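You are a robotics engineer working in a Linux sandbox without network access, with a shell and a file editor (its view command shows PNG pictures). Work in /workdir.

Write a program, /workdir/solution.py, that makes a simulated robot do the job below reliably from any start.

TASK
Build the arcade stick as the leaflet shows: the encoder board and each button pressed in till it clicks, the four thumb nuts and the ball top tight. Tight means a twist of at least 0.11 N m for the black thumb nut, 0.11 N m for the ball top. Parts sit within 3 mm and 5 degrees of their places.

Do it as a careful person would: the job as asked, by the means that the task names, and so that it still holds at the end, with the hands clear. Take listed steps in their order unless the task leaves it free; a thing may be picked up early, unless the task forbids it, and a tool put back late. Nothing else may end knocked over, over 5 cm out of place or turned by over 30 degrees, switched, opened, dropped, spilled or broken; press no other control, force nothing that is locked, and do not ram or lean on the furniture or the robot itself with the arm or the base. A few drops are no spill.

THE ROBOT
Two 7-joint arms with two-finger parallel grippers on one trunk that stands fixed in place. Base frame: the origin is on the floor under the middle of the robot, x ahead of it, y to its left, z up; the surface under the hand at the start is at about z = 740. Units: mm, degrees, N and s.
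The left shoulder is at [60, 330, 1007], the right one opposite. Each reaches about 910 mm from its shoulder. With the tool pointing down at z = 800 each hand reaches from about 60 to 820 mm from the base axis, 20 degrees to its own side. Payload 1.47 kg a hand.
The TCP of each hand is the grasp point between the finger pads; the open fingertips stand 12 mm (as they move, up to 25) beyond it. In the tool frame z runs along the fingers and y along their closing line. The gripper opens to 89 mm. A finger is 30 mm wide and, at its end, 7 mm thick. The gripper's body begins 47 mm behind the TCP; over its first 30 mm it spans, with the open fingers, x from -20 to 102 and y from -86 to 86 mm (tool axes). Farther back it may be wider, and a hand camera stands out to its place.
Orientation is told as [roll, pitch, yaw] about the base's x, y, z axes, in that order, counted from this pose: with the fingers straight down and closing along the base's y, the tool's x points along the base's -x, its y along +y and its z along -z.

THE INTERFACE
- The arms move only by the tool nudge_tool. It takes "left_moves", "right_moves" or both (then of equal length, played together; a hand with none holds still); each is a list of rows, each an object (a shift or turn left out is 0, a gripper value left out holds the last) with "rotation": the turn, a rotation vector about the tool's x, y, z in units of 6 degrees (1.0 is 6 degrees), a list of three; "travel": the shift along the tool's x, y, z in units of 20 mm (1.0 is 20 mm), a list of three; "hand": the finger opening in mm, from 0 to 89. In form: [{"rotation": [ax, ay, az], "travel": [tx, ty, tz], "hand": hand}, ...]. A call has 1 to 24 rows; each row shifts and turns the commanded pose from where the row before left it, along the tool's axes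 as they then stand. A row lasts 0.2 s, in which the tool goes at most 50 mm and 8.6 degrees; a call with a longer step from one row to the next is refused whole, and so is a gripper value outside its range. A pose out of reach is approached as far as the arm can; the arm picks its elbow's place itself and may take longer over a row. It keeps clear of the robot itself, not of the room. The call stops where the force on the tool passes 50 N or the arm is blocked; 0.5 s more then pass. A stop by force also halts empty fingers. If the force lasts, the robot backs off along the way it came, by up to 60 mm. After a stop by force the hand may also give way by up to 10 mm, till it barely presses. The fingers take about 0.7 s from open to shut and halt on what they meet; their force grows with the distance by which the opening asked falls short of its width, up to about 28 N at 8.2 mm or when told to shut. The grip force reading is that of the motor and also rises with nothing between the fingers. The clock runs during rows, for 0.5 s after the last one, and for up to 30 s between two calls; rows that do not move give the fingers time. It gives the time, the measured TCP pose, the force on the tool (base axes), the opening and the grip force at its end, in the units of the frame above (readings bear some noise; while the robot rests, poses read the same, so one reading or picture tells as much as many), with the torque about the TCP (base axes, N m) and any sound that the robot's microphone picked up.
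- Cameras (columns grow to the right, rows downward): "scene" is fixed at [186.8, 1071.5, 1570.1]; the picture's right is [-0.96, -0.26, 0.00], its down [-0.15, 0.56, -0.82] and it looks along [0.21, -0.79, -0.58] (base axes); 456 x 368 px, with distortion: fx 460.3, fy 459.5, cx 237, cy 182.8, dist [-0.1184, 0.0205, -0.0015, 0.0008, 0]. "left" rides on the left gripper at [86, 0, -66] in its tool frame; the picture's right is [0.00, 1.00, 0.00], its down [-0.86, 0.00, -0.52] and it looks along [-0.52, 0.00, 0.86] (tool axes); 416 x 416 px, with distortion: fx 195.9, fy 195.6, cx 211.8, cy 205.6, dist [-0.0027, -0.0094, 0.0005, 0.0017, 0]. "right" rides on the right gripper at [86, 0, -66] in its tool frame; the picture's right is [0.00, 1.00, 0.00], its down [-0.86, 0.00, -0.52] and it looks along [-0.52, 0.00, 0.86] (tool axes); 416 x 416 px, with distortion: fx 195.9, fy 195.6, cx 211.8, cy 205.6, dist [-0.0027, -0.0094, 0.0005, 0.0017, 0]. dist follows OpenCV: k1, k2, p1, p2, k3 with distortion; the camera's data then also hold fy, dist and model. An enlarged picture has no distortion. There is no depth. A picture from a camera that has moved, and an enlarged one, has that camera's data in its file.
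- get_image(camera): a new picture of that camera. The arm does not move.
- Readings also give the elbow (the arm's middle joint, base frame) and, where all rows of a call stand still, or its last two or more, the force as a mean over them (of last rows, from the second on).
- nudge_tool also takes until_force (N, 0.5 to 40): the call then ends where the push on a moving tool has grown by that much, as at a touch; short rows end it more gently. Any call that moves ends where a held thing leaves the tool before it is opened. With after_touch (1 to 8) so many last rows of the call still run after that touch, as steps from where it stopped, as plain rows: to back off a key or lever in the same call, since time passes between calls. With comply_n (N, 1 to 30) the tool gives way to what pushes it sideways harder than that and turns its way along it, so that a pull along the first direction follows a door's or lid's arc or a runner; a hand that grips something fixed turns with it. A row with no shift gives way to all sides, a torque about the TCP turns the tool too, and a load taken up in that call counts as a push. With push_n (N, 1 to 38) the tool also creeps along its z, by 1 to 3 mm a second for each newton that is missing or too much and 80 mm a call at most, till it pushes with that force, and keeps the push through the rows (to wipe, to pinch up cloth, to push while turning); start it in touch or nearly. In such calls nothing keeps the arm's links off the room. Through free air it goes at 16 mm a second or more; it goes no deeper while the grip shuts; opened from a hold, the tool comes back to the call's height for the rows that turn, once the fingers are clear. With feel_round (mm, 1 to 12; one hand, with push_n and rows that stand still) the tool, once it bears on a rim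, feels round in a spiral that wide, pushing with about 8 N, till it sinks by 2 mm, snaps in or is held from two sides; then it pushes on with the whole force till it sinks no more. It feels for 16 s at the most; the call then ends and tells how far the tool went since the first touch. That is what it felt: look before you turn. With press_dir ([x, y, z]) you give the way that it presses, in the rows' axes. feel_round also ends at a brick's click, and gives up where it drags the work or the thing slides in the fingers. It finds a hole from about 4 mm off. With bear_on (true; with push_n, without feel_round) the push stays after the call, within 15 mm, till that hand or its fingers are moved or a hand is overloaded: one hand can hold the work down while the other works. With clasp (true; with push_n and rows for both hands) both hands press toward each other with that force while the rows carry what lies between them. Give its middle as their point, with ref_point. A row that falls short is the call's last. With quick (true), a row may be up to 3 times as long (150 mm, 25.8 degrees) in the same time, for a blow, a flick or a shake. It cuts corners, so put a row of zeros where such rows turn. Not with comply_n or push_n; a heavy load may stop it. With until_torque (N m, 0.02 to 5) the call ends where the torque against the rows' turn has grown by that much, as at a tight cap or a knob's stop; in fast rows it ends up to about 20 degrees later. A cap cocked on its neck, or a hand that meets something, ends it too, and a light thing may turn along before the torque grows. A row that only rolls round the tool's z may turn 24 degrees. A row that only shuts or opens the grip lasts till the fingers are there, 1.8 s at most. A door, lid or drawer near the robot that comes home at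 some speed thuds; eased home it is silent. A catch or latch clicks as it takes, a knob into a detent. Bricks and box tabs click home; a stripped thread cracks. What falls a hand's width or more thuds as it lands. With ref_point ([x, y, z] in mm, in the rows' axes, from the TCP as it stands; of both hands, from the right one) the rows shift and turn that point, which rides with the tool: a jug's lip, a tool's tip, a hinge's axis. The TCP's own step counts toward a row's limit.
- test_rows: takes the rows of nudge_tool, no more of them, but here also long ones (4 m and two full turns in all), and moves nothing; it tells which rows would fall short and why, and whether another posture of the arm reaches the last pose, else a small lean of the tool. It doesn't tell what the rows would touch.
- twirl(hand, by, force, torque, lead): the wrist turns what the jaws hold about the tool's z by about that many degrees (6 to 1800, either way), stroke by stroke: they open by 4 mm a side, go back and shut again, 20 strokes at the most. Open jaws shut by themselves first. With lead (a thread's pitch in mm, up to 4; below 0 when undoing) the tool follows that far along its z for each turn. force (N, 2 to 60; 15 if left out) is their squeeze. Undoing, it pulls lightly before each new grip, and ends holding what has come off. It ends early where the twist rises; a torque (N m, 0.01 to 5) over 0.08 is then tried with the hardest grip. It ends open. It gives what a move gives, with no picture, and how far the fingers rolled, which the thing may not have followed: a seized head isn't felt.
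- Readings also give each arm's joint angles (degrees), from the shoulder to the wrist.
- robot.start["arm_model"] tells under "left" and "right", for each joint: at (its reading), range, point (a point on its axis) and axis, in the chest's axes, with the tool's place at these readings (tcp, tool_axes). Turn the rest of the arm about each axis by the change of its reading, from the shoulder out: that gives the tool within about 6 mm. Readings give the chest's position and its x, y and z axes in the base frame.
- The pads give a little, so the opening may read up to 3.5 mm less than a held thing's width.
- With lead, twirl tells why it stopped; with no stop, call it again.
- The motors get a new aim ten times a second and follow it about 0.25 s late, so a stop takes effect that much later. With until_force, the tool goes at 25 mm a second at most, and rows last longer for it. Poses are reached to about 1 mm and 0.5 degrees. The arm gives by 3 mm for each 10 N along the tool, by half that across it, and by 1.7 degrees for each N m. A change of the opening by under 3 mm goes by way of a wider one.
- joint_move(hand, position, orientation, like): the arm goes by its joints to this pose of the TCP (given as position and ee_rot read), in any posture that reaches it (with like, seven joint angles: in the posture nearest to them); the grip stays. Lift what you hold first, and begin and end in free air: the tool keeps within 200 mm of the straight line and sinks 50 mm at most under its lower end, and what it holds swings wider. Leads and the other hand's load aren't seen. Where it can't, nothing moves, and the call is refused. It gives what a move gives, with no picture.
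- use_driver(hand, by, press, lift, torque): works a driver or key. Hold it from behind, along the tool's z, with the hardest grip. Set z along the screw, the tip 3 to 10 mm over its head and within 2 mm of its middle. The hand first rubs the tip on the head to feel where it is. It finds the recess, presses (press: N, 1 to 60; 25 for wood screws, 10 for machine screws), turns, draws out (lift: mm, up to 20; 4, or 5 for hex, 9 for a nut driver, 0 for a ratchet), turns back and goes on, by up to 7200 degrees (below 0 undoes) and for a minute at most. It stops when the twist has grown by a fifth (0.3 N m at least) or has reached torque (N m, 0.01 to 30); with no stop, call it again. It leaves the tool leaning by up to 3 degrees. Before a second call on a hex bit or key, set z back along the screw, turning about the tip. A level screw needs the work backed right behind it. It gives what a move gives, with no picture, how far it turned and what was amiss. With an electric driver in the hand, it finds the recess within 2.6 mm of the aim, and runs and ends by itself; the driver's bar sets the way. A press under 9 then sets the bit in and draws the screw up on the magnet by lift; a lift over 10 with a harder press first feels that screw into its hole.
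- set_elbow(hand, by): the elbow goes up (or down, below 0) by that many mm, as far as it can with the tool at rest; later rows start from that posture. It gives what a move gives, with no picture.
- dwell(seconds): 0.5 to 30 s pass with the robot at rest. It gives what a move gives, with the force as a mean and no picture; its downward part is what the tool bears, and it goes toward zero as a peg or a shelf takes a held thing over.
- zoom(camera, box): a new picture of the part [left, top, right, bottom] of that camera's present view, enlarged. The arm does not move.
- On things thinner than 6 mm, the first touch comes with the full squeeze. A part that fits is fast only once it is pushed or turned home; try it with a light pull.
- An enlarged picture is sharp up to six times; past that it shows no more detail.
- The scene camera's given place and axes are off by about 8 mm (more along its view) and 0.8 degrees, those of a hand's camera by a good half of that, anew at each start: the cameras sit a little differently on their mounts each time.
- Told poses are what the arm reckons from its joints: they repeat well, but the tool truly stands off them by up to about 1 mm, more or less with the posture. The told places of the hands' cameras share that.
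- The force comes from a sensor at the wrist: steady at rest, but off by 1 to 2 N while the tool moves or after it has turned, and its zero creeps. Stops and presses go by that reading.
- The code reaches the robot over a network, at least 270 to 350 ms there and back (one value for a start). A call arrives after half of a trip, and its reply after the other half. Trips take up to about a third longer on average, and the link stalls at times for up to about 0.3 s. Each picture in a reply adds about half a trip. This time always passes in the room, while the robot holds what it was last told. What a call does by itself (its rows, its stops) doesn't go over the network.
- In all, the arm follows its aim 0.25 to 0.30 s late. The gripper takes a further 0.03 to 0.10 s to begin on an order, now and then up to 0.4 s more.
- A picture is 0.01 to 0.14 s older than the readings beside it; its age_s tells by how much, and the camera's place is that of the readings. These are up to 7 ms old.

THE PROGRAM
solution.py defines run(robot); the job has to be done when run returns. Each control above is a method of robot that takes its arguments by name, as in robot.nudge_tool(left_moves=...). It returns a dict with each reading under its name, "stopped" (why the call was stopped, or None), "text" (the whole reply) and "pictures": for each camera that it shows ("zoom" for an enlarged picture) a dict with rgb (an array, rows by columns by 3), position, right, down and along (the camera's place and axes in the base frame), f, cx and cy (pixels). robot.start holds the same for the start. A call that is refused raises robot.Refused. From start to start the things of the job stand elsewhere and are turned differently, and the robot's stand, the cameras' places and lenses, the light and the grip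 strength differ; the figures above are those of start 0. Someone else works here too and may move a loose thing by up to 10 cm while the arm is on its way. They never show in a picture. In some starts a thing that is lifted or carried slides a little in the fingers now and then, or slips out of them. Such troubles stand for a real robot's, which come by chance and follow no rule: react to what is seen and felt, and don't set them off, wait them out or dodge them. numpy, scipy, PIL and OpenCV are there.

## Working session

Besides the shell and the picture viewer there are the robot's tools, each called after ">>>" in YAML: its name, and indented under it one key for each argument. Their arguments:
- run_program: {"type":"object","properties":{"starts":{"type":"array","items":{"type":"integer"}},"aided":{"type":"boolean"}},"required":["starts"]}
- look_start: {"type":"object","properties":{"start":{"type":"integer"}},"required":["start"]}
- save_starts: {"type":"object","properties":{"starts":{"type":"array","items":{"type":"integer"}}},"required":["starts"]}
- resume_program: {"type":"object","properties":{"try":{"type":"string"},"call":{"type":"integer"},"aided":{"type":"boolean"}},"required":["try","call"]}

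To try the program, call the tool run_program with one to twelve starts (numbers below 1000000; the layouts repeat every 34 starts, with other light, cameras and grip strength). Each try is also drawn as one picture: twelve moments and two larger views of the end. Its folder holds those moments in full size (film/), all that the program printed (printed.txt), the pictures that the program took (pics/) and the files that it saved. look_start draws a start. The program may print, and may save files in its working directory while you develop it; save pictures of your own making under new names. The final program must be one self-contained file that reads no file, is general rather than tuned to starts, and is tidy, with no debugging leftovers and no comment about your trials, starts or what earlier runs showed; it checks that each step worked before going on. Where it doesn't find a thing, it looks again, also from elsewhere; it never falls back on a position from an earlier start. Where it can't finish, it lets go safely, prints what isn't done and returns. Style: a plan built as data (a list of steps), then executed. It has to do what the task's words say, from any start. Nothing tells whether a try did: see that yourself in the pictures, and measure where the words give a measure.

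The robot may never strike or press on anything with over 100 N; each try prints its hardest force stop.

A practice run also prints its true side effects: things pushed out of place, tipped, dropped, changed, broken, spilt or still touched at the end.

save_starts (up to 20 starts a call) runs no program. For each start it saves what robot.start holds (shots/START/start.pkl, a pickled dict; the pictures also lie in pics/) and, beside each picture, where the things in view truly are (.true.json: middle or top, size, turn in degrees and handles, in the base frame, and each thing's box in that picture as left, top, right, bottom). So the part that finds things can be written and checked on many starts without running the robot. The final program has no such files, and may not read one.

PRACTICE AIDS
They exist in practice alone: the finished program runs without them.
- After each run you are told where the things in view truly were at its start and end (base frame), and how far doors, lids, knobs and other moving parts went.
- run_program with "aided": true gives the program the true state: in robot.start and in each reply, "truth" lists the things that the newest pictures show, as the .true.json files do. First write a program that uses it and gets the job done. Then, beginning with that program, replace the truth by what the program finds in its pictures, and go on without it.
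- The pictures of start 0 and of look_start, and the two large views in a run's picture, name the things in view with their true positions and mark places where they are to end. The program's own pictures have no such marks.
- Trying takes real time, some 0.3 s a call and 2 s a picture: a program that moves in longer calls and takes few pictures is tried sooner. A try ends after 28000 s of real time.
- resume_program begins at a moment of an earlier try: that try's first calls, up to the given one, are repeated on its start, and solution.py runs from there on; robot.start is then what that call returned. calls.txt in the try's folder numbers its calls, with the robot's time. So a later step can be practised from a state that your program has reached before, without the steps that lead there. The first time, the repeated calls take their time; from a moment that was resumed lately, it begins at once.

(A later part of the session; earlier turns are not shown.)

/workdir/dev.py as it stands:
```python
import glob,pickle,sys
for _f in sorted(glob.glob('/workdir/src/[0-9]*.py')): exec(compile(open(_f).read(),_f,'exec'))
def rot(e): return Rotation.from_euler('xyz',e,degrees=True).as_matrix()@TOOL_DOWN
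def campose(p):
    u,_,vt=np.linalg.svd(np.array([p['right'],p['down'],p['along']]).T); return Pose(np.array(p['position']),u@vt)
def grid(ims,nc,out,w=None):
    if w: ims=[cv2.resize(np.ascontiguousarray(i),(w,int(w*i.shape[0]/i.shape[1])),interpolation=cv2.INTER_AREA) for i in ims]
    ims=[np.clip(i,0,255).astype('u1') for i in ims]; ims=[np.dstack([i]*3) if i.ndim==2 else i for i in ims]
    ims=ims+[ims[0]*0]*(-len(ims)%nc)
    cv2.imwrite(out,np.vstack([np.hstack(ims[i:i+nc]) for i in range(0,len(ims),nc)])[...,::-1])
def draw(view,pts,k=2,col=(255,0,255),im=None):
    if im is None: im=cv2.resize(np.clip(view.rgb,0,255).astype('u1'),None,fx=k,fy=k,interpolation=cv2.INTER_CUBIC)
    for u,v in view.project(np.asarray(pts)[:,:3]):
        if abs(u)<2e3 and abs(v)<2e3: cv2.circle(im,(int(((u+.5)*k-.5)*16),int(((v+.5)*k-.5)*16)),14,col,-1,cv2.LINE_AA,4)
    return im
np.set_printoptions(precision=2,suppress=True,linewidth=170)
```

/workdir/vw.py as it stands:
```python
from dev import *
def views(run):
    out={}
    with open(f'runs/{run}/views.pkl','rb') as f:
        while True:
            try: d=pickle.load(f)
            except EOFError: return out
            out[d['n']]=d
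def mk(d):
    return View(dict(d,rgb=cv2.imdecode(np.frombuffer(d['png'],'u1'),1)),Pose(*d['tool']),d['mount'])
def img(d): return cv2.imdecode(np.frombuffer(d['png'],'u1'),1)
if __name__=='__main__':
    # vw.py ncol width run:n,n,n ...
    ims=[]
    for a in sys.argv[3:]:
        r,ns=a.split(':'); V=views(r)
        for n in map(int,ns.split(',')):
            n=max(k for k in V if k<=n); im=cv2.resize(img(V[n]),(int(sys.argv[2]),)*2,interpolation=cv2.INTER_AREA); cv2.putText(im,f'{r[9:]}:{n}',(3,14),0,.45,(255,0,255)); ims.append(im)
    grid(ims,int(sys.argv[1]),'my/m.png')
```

```bash
cd /workdir; cat src/65_handler* src/70_builder* src/80_plan*
```

```text
# ---------------------------------------------------------------- handling parts

MEETING = (-20, -215, 140)      # where one hand passes a part to the other, in the mat's frame


def from_above(held):
    return held.kind is BALL or held.pose.axis[2] < -0.7


def sits_straight(held, fit):
    """Whether a held part is in line with the tool, and in its middle if it is to be screwed on."""
    return angle(held.pose.axis, -Z) < 3.5 and abs(held.pose.inv.p[:2]).max() < (2 if fit.lead else 13)


class Handler(Finder):
    """Picks loose parts up, turns them the right way up, carries them and sets them down."""

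    def __init__(self, robot):
        super().__init__(robot)
        self.failed_grasps = []
        self.attempt = 0        # how often the present step has failed

    def pick(self, thing, *places, may_clear=True):
        """Takes the thing with the arm that suits the places, and returns that arm."""
        choices = []
        for arm in self.by_reach(thing.pose.p, *places):
            grasp = best_grasp(arm, thing, self.room.blocks(thing), self.failed_grasps)
            if grasp:
                choices.append((grasp.cost + 4 * len(choices), arm, grasp))
            if grasp and grasp.cost < 5:
                break
        if not choices:
            raise Trouble(f"the {thing.kind.name} is out of reach")
        _, arm, grasp = min(choices, key=lambda choice: choice[0])
        if may_clear and self.clear_way(thing, grasp.pose, grasp.opening):
            return self.pick(thing, *places, may_clear=False)
        if grasp.gap < -9:
            self.room.empty.append(thing.pose.p)
            self.room.forget(thing)
            raise Missing(f"there is no room for the fingers round the {thing.kind.name}", thing.pose.p)
        back = -grasp.pose.axis
        depth = min(thing.kind.size[2], 24) + 6
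        self.travel(self.use(arm), grasp.pose + back * depth, thing, grasp.opening)
        self.failed_grasps.append(grasp.pose)
        if arm.feel(grasp.pose + back * depth, step=5, force=4) > 3:
            raise Trouble(f"the way to the {thing.kind.name} is blocked")
        self.check_still_there(arm, thing)
        arm.home_in(grasp.pose + back * (depth - 2))
        if arm.feel(grasp.pose, step=2.5, force=3) > 1.8:
            raise Trouble(f"the fingers met something beside the {thing.kind.name}")
        arm.take(thing, grasp.width)
        self.failed_grasps.pop()
        self.room.forget(thing)
        free = arm.aim + self.room.overhang(thing)
        arm.go(free + Z * 3, free + Z * 24, step=6)
        return arm

    def check_still_there(self, arm, thing):
        seen = refine([arm.look(thing.pose.p, 60 + max(thing.kind.size))], thing, LEVEL, (2.5, 1.6, 0.9))
        if seen.score < 0.25 or norm(seen.pose.p - thing.pose.p) > 3.5:
            self.failed_grasps.pop()
            raise Missing(f"the {thing.kind.name} is no longer where it was seen", thing.pose.p)

    def clear_way(self, target, pose, opening):
        """Moves a small part away that would be under the hand; tells whether there was one."""
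        for guess in self.room.likely:
            if guess is not target and clearance(guess.blocks, pose, opening) < 1:
                thing = self.confirm(guess)
                if thing and thing.kind in SMALL_PARTS and clearance(thing.blocks, pose, opening) < 1:
                    self.set_down(self.turn_upright(self.pick(thing, may_clear=False)), away_from=pose.p)
                return True
        return False

    def carry(self, arm, pose):
        """Takes the held part to the pose, or just above it, low and slowly so that it cannot fall far."""
        if arm.aim.axis[2] > -0.5:
            self.travel(arm, Pose(arm.aim.p - Z * 150, down(180)))
        room, start = self.room, arm.aim
        blocks = room.blocks() + [room.box((-900, 900), (-900, 900), MAT + 29)]
        low = [block for block in blocks if block.top < room.case.p[2] + 140]
        short, least = turn_of(pose.R @ start.R.T), min(0, clearance(room.blocks(), start, arm.opening)) - 2
        changes = [short] + [short - 360 * unit(short)] * bool(norm(short) > 80)
        for way, change in itertools.product(room.ways(start.p, pose.p)[:8], changes):
            poses = low_over(low, [Pose(point, turn(change * share) @ start.R)
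                                   for point, share in zip(way, np.linspace(0, 1, len(way)))], arm)
            if arm.effort(*poses[::2]) < np.inf and all(clearance(blocks, place, arm.opening) > least for place in poses):
                return arm.go(*poses, pose + Z * max(0, poses[-1].p[2] - pose.p[2]), step=17)
        return self.travel(arm, pose)

    def check_hold(self, arm):
        """Makes sure that the part still sits in the fingers as it was taken."""
        held = arm.held
        expected = replace(held, pose=arm.pose @ held.pose)
        seen = in_fingers(arm.look(expected.pose.p, 45 + 1.2 * max(held.kind.size)), expected)
        if seen.score > 0.4 and (norm(seen.pose.p - expected.pose.p) > 2.2 or seen.pose.turn_to(expected.pose) > 5):
            arm.held = replace(held, pose=arm.pose.inv @ seen.pose)
            raise Trouble(f"the {held.kind.name} has slid in the fingers")

    def turn_upright(self, arm):
        """Passes the part from hand to hand till one holds it from above, and returns that arm."""
        while not from_above(arm.held):
            arm = self.hand_over(arm)
        return arm

    def hold_out(self, giver):
        """Holds the part's free end toward the other hand: returns that hand's axes for taking it, and the part."""
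        held, side, meeting = giver.held, -giver.side, self.room.mat(MEETING)
        end_on = abs(held.pose.axis[2]) > 0.7
        axes = turn(X * 90 * side) @ down(180) if end_on else down(90 * side)
        below = [Pose(meeting - Z * 150, down(yaw)) for yaw in (180, 90 * side, giver.aim.yaw)]
        self.carry(giver, min(below, key=lambda pose: giver.effort(pose)))
        self.travel(giver, Pose(meeting - axes @ held.pose.p, axes))
        self.check_hold(giver)
        part = replace(held, pose=giver.pose @ held.pose)
        out = part.pose.axis * np.sign(part.pose.axis[1]) * side
        return swing(Y * side, out) @ turn(X * -90 * side) @ down(180 - 90 * side), part

    def hand_over(self, giver):
        axes, part = self.hold_out(giver)
        taker, out = self.other(giver), -axes[:, 2]
        width = part.kind.width(np.sign(out @ part.pose.axis))
        goal = Pose(part.pose(Z * part.kind.waist) + out * (HAND_GAP + fingertip(width)), axes)
        self.travel(taker, goal + out * 85, opening=max(width + 10, 38))
        try:
            taker.home_in(goal + out * 40, goal + out * 22, step=15)
            if taker.feel(goal, step=2, force=3) > 1.8:
                raise Trouble("the hands could not meet")
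            taker.take(part, width)
        except Trouble:
            taker.grip(width + 10)
            taker.go(goal + out * 85, step=15)
            raise
        giver.release(12)
        giver.go(giver.aim + out * -85, step=15)
        return self.use(taker)

    def look_under(self, arm):
        """Shows the underside of a held ball to the other hand's camera, to learn where its hole is."""
        axes, ball = self.hold_out(arm)
        viewer = self.other(arm)
        self.travel(viewer, Pose(ball.pose.p - axes @ [30, 0, 110], axes), opening=80)
        seen = with_hole([viewer.look(ball.pose.p, 90)], ball)
        if not seen or angle(seen.pose.axis, ball.pose.axis) > 8:
            arm.held = replace(ball, pose=arm.pose.inv @ (seen.pose if seen else ball.pose.varied(FREE[3] * 90)))
        self.park(viewer)

    def goal_for(self, arm, place, turns, rise=0.0, wrist_free=False):
        """The tool's pose that puts the held part in the place, turned by any of these; None if there is none."""
        blocks, options = self.room.blocks(), []
        for yaw in turns:
            goal = place.turned(turn(Z * yaw), place.p) @ arm.held.pose.inv
            cost = arm.effort(self.room.above(goal, arm.held), goal)
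            if cost < np.inf and clearance(self.room.columns, goal, arm.opening) > 5:
                cost += goal.turn_to(arm.pose) + 3 * wrist_free * abs(arm.chain.solve(goal)[6])
                options.append((cost + 20 * max(0, 4 - clearance(blocks, goal + Z * rise, arm.opening + 8)), goal))
        return min(options, key=lambda option: option[0])[1] if options else None

    def free_spot(self, near, away_from):
        """A place on the mat with room round it that both arms reach."""
        room = self.room
        spots = room.mat(grid_of((160, 16), (380, 16), 0) + [-25, 0, MAT])
        space = np.min([block.aside(spots) for block in room.obstacles() + room.grounds[:1]]
                       + [10 - room.grounds[1].aside(spots)], axis=0)
        for arm in self.arms:
            space -= np.maximum(0, np.abs(norm((spots - arm.chain.shoulder)[:, :2]) - 460) - 200)
        if away_from is not None:
            space = np.minimum(space, norm(spots - away_from) - 70)
        return spots[np.argmax(np.minimum(space, 60) - norm(spots - near) / 50)]

    def set_down(self, arm, away_from=None):
        """Sets the held part on a free place of the mat, upright if it is held from above."""
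        held = arm.held
        axes = TOOL_DOWN @ held.pose.R
        if from_above(held):
            axes = swing(axes[:, 2], Z, BALL_TILT if held.kind is BALL else 180) @ axes
        place = Pose(self.free_spot(arm.pose.p, away_from) - Z * (held.kind.hull @ axes[2]).min(), axes)
        goal = self.goal_for(arm, place, range(0, 360, 30))
        if goal is None:
            raise Trouble(f"there is no place to set the {held.kind.name} down")
        self.carry(self.use(arm), goal + Z * 30)
        arm.feel(goal + Z * 14, step=5, force=3)
        arm.feel(goal + Z * -8, step=1.5)
        self.room.settle(replace(held, pose=arm.pose @ held.pose))
        arm.release(10)
        self.rise(arm)

    def fetch(self, step):
        """Takes up a part for the step so that it can be fitted: returns the arm and its pose at the seat."""
        seat, fit = self.room.case @ step.seat, step.fit
        for handled in range(7):
            thing = self.find(step.kind, step.colour, seat.p)
            if thing.kind is BALL and (handled or self.attempt) and angle(thing.pose.axis, Z) < 1:
                self.look_round(thing)
            arm = self.pick(thing, seat.p)
            if thing.kind is BALL and self.attempt and sits_straight(arm.held, fit):
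                self.look_under(arm)
            if sits_straight(arm.held, fit):
                turns = range(0, 360, step.kind.symmetry or 15)
                if goal := self.goal_for(arm, self.room.case @ arm.skew @ step.seat, turns, fit.deepest, fit.lead > 0):
                    return arm, goal
            self.set_down(self.turn_upright(arm))
        raise Trouble(f"the {step.kind.name} could not be taken the right way")

    def recover(self):
        """Frees both hands and lifts them clear; what they hold is set down on the mat."""
        for arm in sorted(self.arms, key=lambda arm: bool(arm.held)):
            if arm.held:
                self.set_down(arm)
            elif not arm.parked:
                arm.release(5 if arm.opening > 3 else 0)
                self.rise(arm)


# ---------------------------------------------------------------- fitting parts

TIGHT, TIGHT_ENOUGH = 0.16, 0.13    # N m; the task asks for 0.11
STROKE = 105                        # how far the wrist rolls to each side of its middle when it screws
WIGGLES = [np.zeros(3)] + [turn(Z * 137.5 * k) @ X * 0.55 * np.sqrt(k + 1) for k in range(1, 15)]


class Builder(Handler):
    """The actions that the plan's steps are made of."""

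    def __init__(self, robot):
        super().__init__(robot)
        self.worker = self.arms[0]      # the arm that fits the present part

    def get_ready(self, _):
        self.room = Room(self.find_case(), self.arms)
        first, second = (self.calibrate(arm) for arm in self.arms)
        if norm(first.p - second.p) > 3:
            raise Trouble("the two cameras do not agree on the case")
        self.room = Room(between(first, second, 99, 99, 2)[0], self.arms)
        for arm, case in zip(self.arms, (first, second)):
            arm.skew = self.room.case.inv @ case

    def survey(self, _):
        for viewpoint in SURVEY:
            self.scan(*viewpoint)

    def insert(self, step):
        """Fetches the part and lowers it into its seat. The hand keeps hold."""
        arm, goal = self.fetch(step)
        fit, self.worker = step.fit, arm
        part = replace(arm.held, pose=self.room.case @ step.seat)
        try:
            self.carry(arm, goal + Z * (fit.entry + 14))
            arm.home_in(goal + Z * (fit.entry + 14), step=8)
            self.check_hold(arm)
            self.feel_in(arm, goal, fit)
        except Missing:
            if norm((arm.pose.p - goal.p)[:2]) > 6:
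                raise
            part.score = 0.5        # it has fallen, and may well be in its seat
        self.room.fitted[step] = part

    def feel_in(self, arm, goal, fit):
        """Lowers the hand to the goal, trying round about whenever the part meets a rim."""
        if arm.feel(goal + Z * (fit.entry + 4), step=3, force=3) > 2:
            self.room.changed.append(goal.p)
            raise Trouble(f"something is in the {arm.held.kind.name}'s way")
        arm.clicked, height, middle, tries = False, fit.entry + 1, goal, 0
        while height > fit.caught and not arm.clicked:
            if tries == len(WIGGLES):
                raise Trouble(f"the {arm.held.kind.name} does not go in")
            aim, before = middle + WIGGLES[tries], height
            arm.home_in(aim + Z * (height + 2.5), step=3)
            height = fit.deepest + arm.feel(aim + Z * fit.deepest, step=1.5 if fit.entry > 30 else 1)
            for rubbing in ({}, {"feel_round": 3}):
                if fit.rubs and height > fit.caught and tries % 3 == 0:
                    arm.play([{}] * 3, push_n=6, **rubbing)
                    height = (arm.pose.p - goal.p)[2]
                    aim = Pose(arm.pose.p - Z * height, goal.R)
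            middle, tries = (aim, 1) if height < before - 4 else (middle, tries + 1)

    def push_home(self, arm):
        """Presses harder and harder till there is a click; tells whether there was one."""
        for force in (9, 16, 24, 32):
            if not arm.clicked:
                arm.play([{}] * 3, push_n=force)
        return arm.clicked

    def snap_held(self, step):
        arm = self.worker
        if not arm.held:
            raise Missing(f"the {step.kind.name} is no longer in the hand", arm.pose.p)
        arm.play([{}] * 3, push_n=8)
        if not self.push_home(arm):
            raise Missing(f"the {step.kind.name} did not click", arm.pose.p)

    def let_go(self, _):
        if self.worker.held:
            self.worker.release(7)
        self.worker.go(self.worker.aim + Z * 22, step=6)

    def top_of(self, step):
        return (self.room.case @ self.worker.skew @ step.seat)(Z * step.kind.size[2] / 2)

    def press(self, step):
        """Presses a button that lies in its hole with the shut fingers."""
        arm, top = self.worker, self.top_of(step)
        if not -2 < self.probe(self.use(arm), top, 15, 3) < 17:
            raise Missing("the button is not in its hole", top)
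        clicked = self.push_home(arm)
        proud = (arm.pose(Z * fingertip(0)) - top)[2]
        self.rise(arm)
        if proud > 3:
            raise Missing("the button does not go into its hole", top)
        if not clicked and proud > 0.3:
            raise Trouble("the button did not click")

    def tighten(self, step):
        """Screws the part down till it is tight, and feels that it has come all the way."""
        arm, top, kind = self.worker, self.top_of(step), step.kind
        if not arm.held:
            self.grip_on_thread(arm, step)
        tight = self.screw(arm, top, step.fit.lead)
        arm.go(arm.aim + Z * kind.size[2], step=8)
        proud = self.probe(arm, top, 9, 3)
        if proud < -2.5:
            raise Missing(f"the {kind.name} is not on its thread", top)
        if proud > 1.8 and tight:
            self.grip_on_thread(arm, step)
            for _ in range(3):
                arm.roll(STROKE - arm.chain.wrist_roll(arm.joints))
                arm.call("twirl", hand=arm.name, by=-2 * STROKE, force=30, lead=-step.fit.lead)
                arm.release(8)
        if proud > 1.8 or not tight:
            raise Trouble(f"the {kind.name} has not run home")

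    def screw(self, arm, top, lead):
        """Turns what is between the fingers, stroke by stroke, about the upright through top; tells if it became tight."""
        arm.held, torque, height = None, TIGHT, arm.pose.p[2]
        for _ in range(22):
            by = float(STROKE - arm.chain.wrist_roll(arm.joints))
            if by > 20:
                strokes = arm.call("twirl", hand=arm.name, by=by, force=15, torque=torque, lead=lead)["strokes"]
                if "torque asked for" in arm.text or arm.opening < 4:
                    return arm.opening > 4
                if strokes > 2:     # the fingers slide on it even with their hardest grip
                    torque = max(TIGHT_ENOUGH, torque - 0.015)
                height = min(height, arm.pose.p[2])
                centred = Pose(vec(*top[:2], height), swing(arm.aim.axis, -Z) @ arm.aim.R)
                if norm(centred.p - arm.pose.p) > 1.6 or centred.turn_to(arm.pose) > 1:
                    arm.go(centred, step=2)
            arm.roll(-STROKE - arm.chain.wrist_roll(arm.joints))
        return False

    def grip_on_thread(self, arm, step):
        kind, top = step.kind, self.top_of(step)
        proud = self.probe(self.use(arm), top, 12, 3)
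        if not -2.5 < proud < step.fit.entry + 2:
            raise Missing(f"the {kind.name} is not on its thread", top)
        tips = top + Z * (proud + kind.grip_z[0] - kind.size[2] / 2)
        pose = Pose(tips + Z * fingertip(kind.width(1)), down(heading(tips - arm.chain.shoulder) + 180))
        self.travel(arm, pose + Z * (kind.size[2] + 5), opening=kind.width(1) + 9)
        arm.feel(pose, step=3, force=3)

    def look_over(self, step):
        """Sees from two sides that the part sits in its seat."""
        expected = self.room.fitted[step]
        seen = self.inspect(self.worker, expected) or self.inspect(self.other(self.worker), expected)
        if seen and (norm(seen.pose.p - expected.pose.p) > 3.5 or angle(seen.pose.axis, Z) > 6):
            self.room.settle(seen)
        elif seen or expected.score == SURE:
            return
        raise Missing(f"the {step.kind.name} does not sit in its seat", expected.pose.p)

    def follow_case(self, _):
        self.watch_case(self.worker)

    def lay_panel(self, step):
        """Carries the panel between both hands over the lever and lowers it on the studs."""
        for _ in range(6):
            panel, seat = self.find(PANEL, ""), self.room.case @ step.seat
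            over = seat + Z * 62
            lifted = Pose(vec(*panel.pose.p[:2], over.p[2]), turn(Z * panel.pose.yaw))
            route = [panel.pose, lifted, *between(lifted, over, 100, 30), seat]
            clasp = Clasp(self.arms, panel.pose, route, self.room.blocks(panel))
            if not any(self.clear_way(panel, clasp.tool(arm), clasp.hooks[arm].opening) for arm in self.arms):
                break
        try:
            self.hook_on(clasp, panel)
            self.carry_panel(clasp, lifted, over, seat)
        finally:
            self.unhook(clasp)
        self.room.forget(panel)
        self.room.fitted[step] = replace(panel, pose=seat)

    def hook_on(self, clasp, panel):
        for arm in sorted(self.arms, key=lambda arm: arm.parked):
            self.travel(arm, clasp.tool(arm, gap=25), panel, clasp.hooks[arm].opening)
        for arm in self.arms:
            arm.go(self.room.above(clasp.tool(arm)), step=10)
            arm.feel(clasp.tool(arm) + Z * 30, step=5, force=4)
        seen = clasp.sight(panel.pose)
        if seen.score < 0.25 or norm(seen.pose.p - panel.pose.p) > 3:
            raise Missing("the panel is no longer where it was seen", panel.pose.p)
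        for arm in self.arms:
            arm.home_in(clasp.tool(arm) + Z * 18, step=5)
            if arm.feel(clasp.tool(arm), step=2, force=3) > 1.8:
                raise Trouble("a finger met something beside the panel")
        clasp.go(panel.pose, clasp.SHUT, 1)

    def carry_panel(self, clasp, lifted, over, seat):
        start = clasp.panel
        try:
            clasp.go(start + Z * 10, clasp.SHUT, 2)
            if not clasp.bears_panel():
                raise Trouble("the panel did not come up with the hands")
            clasp.go(lifted, clasp.SHUT, 8)
            clasp.go(over, clasp.SHUT, 8)
            for height, step in ((22, 5), (14, 2)):
                seen = clasp.sight(clasp.panel)
                if seen.score < 0.25:
                    raise Trouble("the panel is not seen between the hands")
                goal = seat @ seen.pose.inv @ clasp.panel
                clasp.go(Pose(vec(*goal.p[:2], clasp.panel.p[2]), goal.R), clasp.SHUT, 2)
                clasp.go(goal + Z * height, clasp.SHUT, step)
            for wiggle in WIGGLES:
                clasp.lower(goal + wiggle + Z * 5.5, 0.7, 3)
                if clasp.panel.p[2] < goal.p[2] + 8:
                    return
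                clasp.go(goal + wiggle + Z * 12, clasp.SHUT, 2)
            raise Trouble("the panel does not go on the studs")
        except Trouble:
            if norm((clasp.panel.p - start.p)[:2]) > 10:
                clasp.go(Pose(vec(*clasp.panel.p[:2], over.p[2]), clasp.panel.R), clasp.SHUT, 5)
                clasp.go(lifted, clasp.SHUT, 8)
            clasp.lower(start, 4, 6)
            raise

    def unhook(self, clasp):
        if clasp.gap < clasp.OPEN:
            clasp.go(clasp.panel + Z * 0.5, clasp.OPEN + 2, 1)
        for arm in self.arms:
            self.rise(arm)
        for arm in self.arms:
            arm.go(arm.aim + unit((arm.aim.p - clasp.panel.p) * [1, 1, 0]) * 25 + Y * 70 * arm.side + Z * 60)
        self.worker = self.use(self.arms[0])

    def feel_panel(self, _):
        """Feels that both ends of the panel lie on the rim, and rubs an end down that has stayed on its studs."""
        for place in ([-50, 95, DECK], [50, -100, DECK]):
            point = self.room.case(place)
            proud = self.probe(self.worker, point, 13, 3)
            if proud < -2.5:
                raise Missing("the panel is not on the case", point)
            if proud > 1.5:
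                self.worker.play([{}] * 3, push_n=6, feel_round=4)
                raise Trouble("the panel did not lie flat")


# ---------------------------------------------------------------- the plan

@dataclass(eq=False)
class Fit:
    """How a kind of part goes in. Heights count from where it ends."""
    z: float            # of its middle, in the case's frame
    actions: tuple
    entry: float = 0    # where it can first touch its seat
    caught: float = 0   # under this it has gone in
    deepest: float = 0  # how far the hand takes it
    lead: float = 0     # its thread's pitch
    rubs: bool = False  # its fit is so close that it is rubbed round on the rim


@dataclass(eq=False)
class Step:
    title: str
    actions: tuple
    kind: Kind = None
    colour: str = ""
    seat: Pose = None
    fit: Fit = None


PRESSED = Fit(-2.35, (Builder.insert, Builder.let_go, Builder.press), entry=18.4, caught=14.8, deepest=12.4)
FITS = {
    BOARD: Fit(-39.3, (Builder.insert, Builder.snap_held, Builder.let_go, Builder.look_over), 8, 2.5, -2),
    LEVER: Fit(-26, (Builder.insert, Builder.let_go, Builder.look_over), entry=17, caught=8, deepest=-3),
    PANEL: Fit(1.5, (Builder.lay_panel, Builder.feel_panel)),
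    NUT: Fit(10, (Builder.insert, Builder.tighten), entry=9, caught=6.3, deepest=1, lead=0.7),
    LARGE: PRESSED,
    SMALL: PRESSED,
    SLEEVE: Fit(15, (Builder.insert, Builder.let_go, Builder.look_over), entry=43.5, caught=8, deepest=-2, rubs=True),
    WASHER: Fit(4, (Builder.insert, Builder.let_go, Builder.look_over), entry=39, caught=20, deepest=3.5),
    BALL: Fit(49.1, (Builder.insert, Builder.tighten), entry=10.4, caught=9.1, deepest=4, lead=1.0),
}


def fitting(kind, place, colour=""):
    fit = FITS[kind]
    title = f"fit the {colour + ' ' * bool(colour)}{kind.name} at {place}"
    return Step(title, fit.actions + (Builder.follow_case,), kind, colour, Pose(vec(*place, fit.z)), fit)


PLAN = [
    Step("find the case and the parts", (Builder.get_ready, Builder.survey)),
    fitting(BOARD, (0, -42)),
    fitting(LEVER, SHAFT),
    fitting(PANEL, (0, 0)),
    *(fitting(NUT, stud) for stud in STUDS),
    *(fitting(LARGE, hole, colour) for colour, holes in LARGE_HOLES.items() for hole in holes),
    *(fitting(SMALL, hole) for hole in SMALL_HOLES),
    fitting(SLEEVE, SHAFT),
    fitting(WASHER, SHAFT),
    fitting(BALL, SHAFT),
]
ATTEMPTS = 8


def perform(builder, step):
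    """Does the step's actions. One that fails is tried again; if the part has gone astray, all are."""
    actions = list(step.actions)
    for builder.attempt in range(ATTEMPTS):
        try:
            if builder.attempt and builder.room:
                builder.recover()
            while actions:
                actions[0](builder, step)
                actions.pop(0)
            return True
        except Trouble as trouble:
            print(f"{step.title}: {trouble}")
            if isinstance(trouble, Missing):
                builder.room.fitted.pop(step, None)
                builder.room.changed.append(trouble.place)
                actions = list(step.actions)
    return False


def run(robot):
    builder = Builder(robot)
    undone = list(PLAN)
    while undone and perform(builder, undone[0]):
        undone.pop(0)
    try:
        if builder.room:
            builder.recover()
            for arm in builder.arms:
                builder.park(arm)
    except Trouble as trouble:
        print(f"the hands could not be drawn back: {trouble}")
    print("not done: " + "; ".join(step.title for step in undone) if undone else "the arcade stick is built")
```

```bash
cd /workdir; cat my/ev1.txt | cut -c1-200 | head -70; cat ev.py; cat sims.sh; cat build.sh; cat dbg.py
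```

```text
11 59 blue encoder -127 -409 -51 t10 0.80 so1.00 so0.83 old 0.80 board t9 d1.3
11 174 black thumb -113 165 -48 t0 0.68 so1.00 so1.00 old 0.68 nut t0 d0.5
11 227 black thumb -188 253 -48 t0 0.63 so0.96 so0.96 old 0.63 nut t0 d0.5
11 284 gray thumb 127 -106 -48 t0 0.66 so1.00 so0.96 old 0.66 nut t0 d1.9
11 336 gray shaft 197 160 -36 t90 0.24 so0.74 so0.65 old -
11 340 black shaft 66 -155 -38 t0 0.68 so0.78 so0.75 old 0.68 sleeve t0 d0.8
11 348 black shaft 229 222 -59 t90 0.11 so0.66 so0.12 old -
11 353 black shaft -239 190 -59 t90 0.33 so0.26 so0.61 old -
11 358 black thumb -230 29 -59 t180 0.51 so0.73 so0.86 old 0.52 nut t180 d0.7
11 374 black thumb -218 -45 -58 t54 0.67 so0.94 so0.75 old 0.36 nut t54 d0.2
11 378 gray thumb 298 144 -43 t86 0.19 so0.52 so0.51 old -
11 382 black small 286 -28 -38 t164 0.17 so0.44 so0.29 old -
11 394 gray shaft -188 -8 -61 t89 0.28 so0.99 so0.48 old -
11 398 white shaft -9 -124 1 t90 0.21 so0.38 so0.36 old -
11 403 gray shaft 228 -144 -59 t90 0.26 so0.64 so0.61 old -
11 410 black thumb 296 6 -67 t180 0.20 so0.98 so0.34 old -
11 422 gray shaft -6 80 16 t2 0.32 so0.86 so0.63 old -
11 426 black thumb 9 -60 42 t154 0.23 so0.85 so0.90 old -
11 430 blue thumb 7 -26 0 t90 0.29 so0.75 so0.73 old -
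11 434 black thumb 57 65 -6 t90 0.27 so0.81 so0.94 old -
11 438 black thumb 4 8 11 t90 0.22 so0.66 so0.74 old -
11 442 white thumb -6 -10 5 t139 0.14 so0.36 so0.57 old - panel t0 d10.7
11 448 black thumb -111 308 -28 t87 0.23 so0.53 so0.60 old -
11 464 black shaft 273 63 -58 t103 0.26 so0.61 so0.34 old -
11 468 blue thumb 258 -61 -38 t86 0.20 so0.41 so0.38 old -
11 472 gray thumb 264 2 -53 t94 0.30 so0.19 so0.18 old -
11 480 gray shaft -172 417 -24 t90 0.18 so0.71 so0.73 old -
11 484 black thumb -111 340 -34 t90 0.28 so0.66 so0.24 old 0.35
11 488 black thumb -111 291 -33 t87 0.21 so0.52 so0.62 old -
11 492 gray shaft -44 417 -24 t90 0.23 so0.78 so0.87 old -
11 501 gray shaft 258 -65 -47 t88 0.27 so0.45 so0.49 old -
11 505 black shaft 151 -215 -59 t90 0.25 so0.55 so0.29 old -
11 509 black shaft 150 -172 -59 t90 0.29 so0.68 so0.85 old -
11 516 gray thumb 32 415 -52 t92 0.28 so0.53 so0.58 old -
11 520 gray thumb 12 415 -63 t92 0.28 so0.47 so0.50 old -
11 524 gray thumb 96 415 -56 t92 0.28 so0.58 so0.63 old -
11 530 gray thumb 293 197 -37 t93 0.28 so0.58 so0.51 old -
11 534 gray small 294 246 -53 t82 0.22 so0.32 so0.23 old -
11 541 gray shaft 127 -401 -50 t90 0.31 so0.64 so0.60 old -
11 545 gray shaft 150 -352 -57 t91 0.23 so0.78 so0.78 old -
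11 552 gray small 79 423 2 t92 0.28 so0.71 so0.75 old -
11 558 gray thumb 91 416 -23 t89 0.26 so0.72 so0.77 old -
11 562 white shaft 80 333 -38 t90 0.33 so0.89 so0.74 old -
11 568 gray thumb 41 415 -58 t90 0.31 so0.40 so0.68 old 0.31
11 580 gray shaft 28 401 -34 t90 0.27 so0.29 so0.70 old -
11 586 gray small -90 427 -28 t54 0.15 so0.55 so0.86 old -
11 590 gray shaft -90 417 -24 t90 0.21 so0.71 so0.75 old -
11 596 gray shaft 112 417 -21 t90 0.23 so0.72 so0.68 old -
11 600 gray shaft 14 432 -44 t90 0.23 so0.40 so0.68 old -
11 604 gray shaft -57 437 -50 t90 0.23 so0.89 so0.70 old -
11 608 black thumb -111 328 -30 t90 0.30 so0.54 so0.60 old -
11 612 gray shaft 88 417 -24 t90 0.23 so0.80 so0.71 old -
11 616 gray shaft 64 415 -48 t90 0.29 so0.45 so0.62 old -
11 622 gray shaft -80 427 -61 t90 0.22 so0.44 so0.13 old -
11 626 gray shaft -147 433 -44 t90 0.23 so0.37 so0.78 old -
11 630 gray shaft -22 428 -62 t90 0.23 so0.39 so0.09 old -
11 634 gray shaft -4 428 -63 t90 0.22 so0.34 so0.18 old -
11 638 gray shaft 67 417 -24 t90 0.23 so0.75 so0.72 old -
11 642 gray shaft -160 438 -51 t90 0.22 so0.71 so0.89 old -
11 646 gray thumb 134 397 -26 t50 0.24 so0.58 so0.41 old -
11 652 gray thumb 191 443 -58 t90 0.18 so0.47 so0.65 old -
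11 660 black thumb -111 309 -25 t90 0.31 so0.49 so0.60 old -
11 664 gray thumb -111 285 -25 t91 0.26 so0.57 so0.61 old -
11 672 gray thumb 294 201 -29 t86 0.25 so0.64 so0.43 old -
11 676 gray thumb 283 181 -52 t88 0.24 so0.36 so0.49 old -
11 680 white shaft 301 174 -47 t80 0.19 so0.48 so0.61 old -
11 686 black thumb -111 326 -37 t89 0.25 so0.56 so0.61 old -
11 692 gray shaft -5 80 14 t0 0.25 so0.93 so0.68 old -
11 696 black thumb 56 27 0 t83 0.29 so0.81 so0.92 old -
11 700 black shaft 20 -26 5 t27 0.24 so0.51 so0.81 old 0.31
# re-evaluates recorded close inspections: ev.py run...
from vw import *
import re,time
K={k.name.split()[0]:k for k in FITS}
def room_of(run,n):
    S=pickle.load(open(f'runs/{run}/states.pkl','rb')); st=max((s for s in S.values() if s['n']<=n),key=lambda s:s['n'])
    KK={k.name:k for k in FITS}; th=lambda t:Thing(KK[t[0]],Pose(np.array(t[1]),np.array(t[2])),t[3],t[4])
    r=Room(Pose(*map(np.array,st['mat'])),[]); r.case=Pose(*map(np.array,st['case'])); r.fitted={k:th(t) for k,t in st['fitted'].items()}; r.loose=[th(t) for t in st['loose']]; return r
def pairs(run):
    V=views(run); ks=sorted(V); last=0
    for l in open(f'runs/{run}/log.txt'):
        m=re.match(r'(\d+) \d+s inspect (.) <(\w*) (\w+) \[([^]]*)\] t(\d+) ([\d.]+)> -> (.*)',l)
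        n=int(l.split()[0]) if l[0].isdigit() else last
        if m:
            vs=[k for k in ks if last<k<=n and V[k]['f']>600]
            if len(vs)>=2 and m[4]!='button': yield n,[mk(V[k]) for k in vs[-2:]],Thing(K[m[4]],Pose(vec(*map(float,m[5].split())),turn(Y*int(m[6]))),m[3],float(m[7])),m[8],V[vs[-1]]['truth']
        last=n
def redo(run,n,vs,guess):
    room=room_of(run,n); kind=guess.kind
    if kind is LEVER and run<'025': guess.pose+=Z*-22
    kinds=[kind] if kind not in SMALL_PARTS else list(dict.fromkeys([kind]+lookalikes(guess.colour)))
    feet=[vec(*guess.foot[:2],l) for l in room.levels(guess.foot) if abs(l-guess.foot[2])>5 and guess.score<1]
    t=min((recognise(vs[:1],kinds,f,reach=16) for f in [guess.foot]+feet),key=doubt)
    return room,recognise(vs,kinds,t.foot,room.levels(t.foot)+[guess.foot[2]]*(guess.score==1),reach=8)
if __name__=='__main__':
  for run in sys.argv[1:]:
    for n,vs,g,old,T in pairs(run):
        room,t=redo(run,n,vs,g)
        tr=[f"{x['name'].split()[-1]} t{x['tilt']} d{norm(t.pose.p-x['centre']):.1f}" for x in T or [] if norm(t.pose.p-x['centre'])<(30 if t.kind is LEVER else 12)]
        print(run[9:],n,t.colour,t.kind.name.split()[0],*room.mat.inv(t.pose.p).round().astype(int),f't{angle(t.pose.axis,Z):.0f} {t.score:.2f} so{stands_out(vs[0],t):.2f} so{stands_out(vs[1],t):.2f} old',(re.findall(r'([\d.]+)>',old) or ['-'])[0],*tr)
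#!/bin/bash
# sims.sh slip N... : offline runs two at a time
export OMP_NUM_THREADS=1 OPENBLAS_NUM_THREADS=1; p=$1; shift
echo "$@" | tr ' ' '\n' | xargs -P2 -I{} sh -c "timeout 270 python3 sim.py {} $p {} $X 2>&1 | tail -4 | cut -c1-200"
for n in "$@"; do echo "- $n"; grep -hE '!!|CRASH|BUMP|NOIK|SIM' runs/sim$n/log.txt | grep -v 'slipped out' | sed -E 's/\| stopped in row.*//; s/ +/ /g' | cut -c1-130 | head -${H:-14}; done
#!/bin/bash
# usage: build.sh [extra files]  -> solution.py
cd /workdir; cat src/[0-9]*.py "$@" > solution.py; python3 -m py_compile solution.py


import pickle, time as _t, traceback as _tb, os as _os
_run=run
class _D: n=0; last={}; views=[]; f=None; truth=[]; b=None; depth=0
def _fmt(x):
    if isinstance(x,Thing): return f"<{x.colour} {x.kind.name.split()[0]} {x.pose.p.round(1)} t{angle(x.pose.axis,Z):.0f} {x.score:.2f}>"
    if isinstance(x,Pose): return f"{x.p.round(1)}y{x.yaw:.1f}t{min(angle(x.axis,Z),angle(x.axis,-Z)):.0f}"
    if isinstance(x,Grasp): return f"G({_fmt(x.pose)} c{x.cost:.1f} gap{x.gap:.1f} o{x.opening:.0f})"
    if isinstance(x,Arm): return x.name[0].upper()
    if isinstance(x,Kind): return x.name
    if isinstance(x,Step): return x.title
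    if isinstance(x,View): return f"v{x.n}"
    if isinstance(x,np.ndarray): return str(x.round(1))
    if isinstance(x,(list,tuple)): return '('+','.join(map(_fmt,x[:6]))+')' if len(x)<9 else '..'
    if isinstance(x,(float,np.floating)): return f"{x:.2f}"
    if isinstance(x,(int,str,bool,np.bool_,type(None))): return str(x)
    return ''
def _log(*a): print(_D.n,f"{_D.last.get('time_s',0):.0f}s",*a,file=_D.f,flush=True)
def _true(p):
    ts=[t for t in _D.truth or [] if norm(p-t['centre'])<25]
    return ' '.join(f"TRUE[{t['name'].split()[-1]} {(p-t['centre']).round(1)} t{t['tilt']}]" for t in ts)
def _wrap(o,k,pre=False):
    g=o[k] if isinstance(o,dict) else getattr(o,k)
    def f(*a,**kw):
        s=' '.join(filter(None,map(_fmt,a[:2] if k=='best_grasp' else a)))
        if pre: _log('>',k,s)
        r=g(*a,**kw)
        if not pre: _log(k,s,'->',_fmt(r),_true(r.pose.p) if isinstance(r,Thing) else '',(f"at {(a[0].pose.p-a[1].p).round(1)} F{_D.last[a[0].name+'_wrist_force']} j3={a[0].joints[2]:.0f}" if k=='feel' else ''))
        return r
    o.__setitem__(k,f) if isinstance(o,dict) else setattr(o,k,f)
def _state(b):
    r=b.room; th=lambda t:(t.kind.name,t.pose.p,t.pose.R,t.colour,float(t.score))
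    return dict(case=(r.case.p,r.case.R),mat=(r.mat.p,r.mat.R),loose=[th(t) for t in r.loose],fitted={s.title:th(t) for s,t in r.fitted.items()},arms={a.name:(a.mount,a.camera_bias,a.parked,(a.skew.p,a.skew.R)) for a in b.arms},n=_D.n,truth=_D.truth,
        lens={a.name:{k:b.arms[0].robot.start['pictures'][a.name][k] for k in('f','cx','cy')} for a in b.arms})
def _restore(b,st):
    K={k.name:k for k in FITS}; th=lambda t:Thing(K[t[0]],Pose(np.array(t[1]),np.array(t[2])),t[3],t[4])
    b.room=Room(Pose(*map(np.array,st['mat'])),b.arms); b.room.case=Pose(*map(np.array,st['case'])); b.room.loose=[th(t) for t in st['loose']]
    b.room.fitted={s:th(st['fitted'][s.title]) for s in PLAN if s.title in st['fitted']}
    for a in b.arms: m,c,a.parked,k=st['arms'][a.name]; a.skew=Pose(*map(np.array,k)); a.mount,a.camera_bias=np.array(m),np.array(c)
def run(robot):
    global print
    np.set_printoptions(suppress=True); _D.f=open('log.txt','w'); _p=print; G=run.__globals__; states={}; vf=open('views.pkl','wb'); st=G.get('_RESUME')
    def print(*a,file=None,**k):
        if file: _p(*a,file=file,**k)
        else: _log('!!',*a)
    if st:
        _D.n=st['n']; robot.start['pictures']={k:dict(v,rgb=np.zeros((416,416,3))) for k,v in st['lens'].items()}
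    class P:
        def __getattr__(_,k):
            if k in('start','Refused'): return getattr(robot,k)
            def f(**kw):
                try: r=getattr(robot,k)(**kw)
                except robot.Refused as e: _log('   REFUSED',k,str(e)[:60],np.round(kw.get('position',0)),np.round(kw.get('orientation',0))); raise
                finally: _D.n+=1
                if k=='zoom': _D.pic=r['pictures']['zoom']; _D.truth=r.get('truth')
                else:
                    _D.last=r; ex=[l for l in r['text'].split('\n') if l.strip() and not l.startswith(('left_','right_','chest','time_s','left joints allow','right joints allow','stops so far','hardest press')) and 'by as much as was asked' not in l]
                    if ex or k=='twirl': _log('  ',k,' | '.join(ex)[:260],f"by={kw['by']:.0f} tq={kw.get('torque')} j3={r[kw['hand']+'_joint angles'][2]} j7={r[kw['hand']+'_joint angles'][6]} {r[kw['hand']+'_position']}" if k=='twirl' else '')
                    if _D.b and _D.b.room:
                        g=[(vec(*r[a.name+'_elbow'][:2])-a.chain.corner).min() for a in _D.b.arms]
                        if min(g)<90: _log('   ELBOW',k,g)
                return r
            return f
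    look=Arm.look
    def lk(a,*x):
        v=look(a,*x); v.n=_D.n; p=_D.pic
        pickle.dump(dict(n=v.n,png=cv2.imencode('.jpg',np.array(p['rgb']),[1,97,7,0x111111])[1].tobytes(),f=p['f'],cx=p['cx'],cy=p['cy'],tool=(v.tool.p,v.tool.R),tcp=(a.pose.p,a.pose.R),mount=a.mount,arm=a.name,truth=_D.truth),vf); vf.flush(); return v
    Arm.look=lk
    for o,ks,pre in ((G,'best_grasp in_fingers with_hole',0),(Finder,'inspect probe calibrate find_case',0),(Finder,'scan',1),(Arm,'feel',0),(Arm,'take',1),(Clasp,'sight move',0),(Room,'move_case',1),(Handler,'hand_over set_down recover carry look_under',1)):
        for k in ks.split(): _wrap(o,k,pre)
    cs=Handler.check_still_there; rf=refine
    def cst(s,a,t):
        def r(*x): q=rf(*x); _log('still',_fmt(x[0]),(q.pose.p-t.pose.p).round(1),_fmt(q.score)); return q
        G['refine']=r
        try: return cs(s,a,t)
        finally: G['refine']=rf
    Handler.check_still_there=cst
    pf=perform
    def perf(b,step):
        _D.b=b
        if st and not b.room: _restore(b,st)
        if st and (step.title in st['fitted'] or step is PLAN[0]): return True
        if b.room: states[step.title]=_state(b); pickle.dump(states,open('states.pkl','wb'))
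        _log('=====',step.title,f'cpu {_t.process_time():.0f}'); return pf(b,step)
    G['perform']=perf
    try: _run(P())
    except Exception: _log('CRASH',_tb.format_exc()); _p('CRASH',_tb.format_exc()[-300:])
    _log(f'end cpu {_t.process_time():.0f}')
```

```bash
cd /workdir; wc sim.py
```

```text
  152   800 12035 sim.py
```

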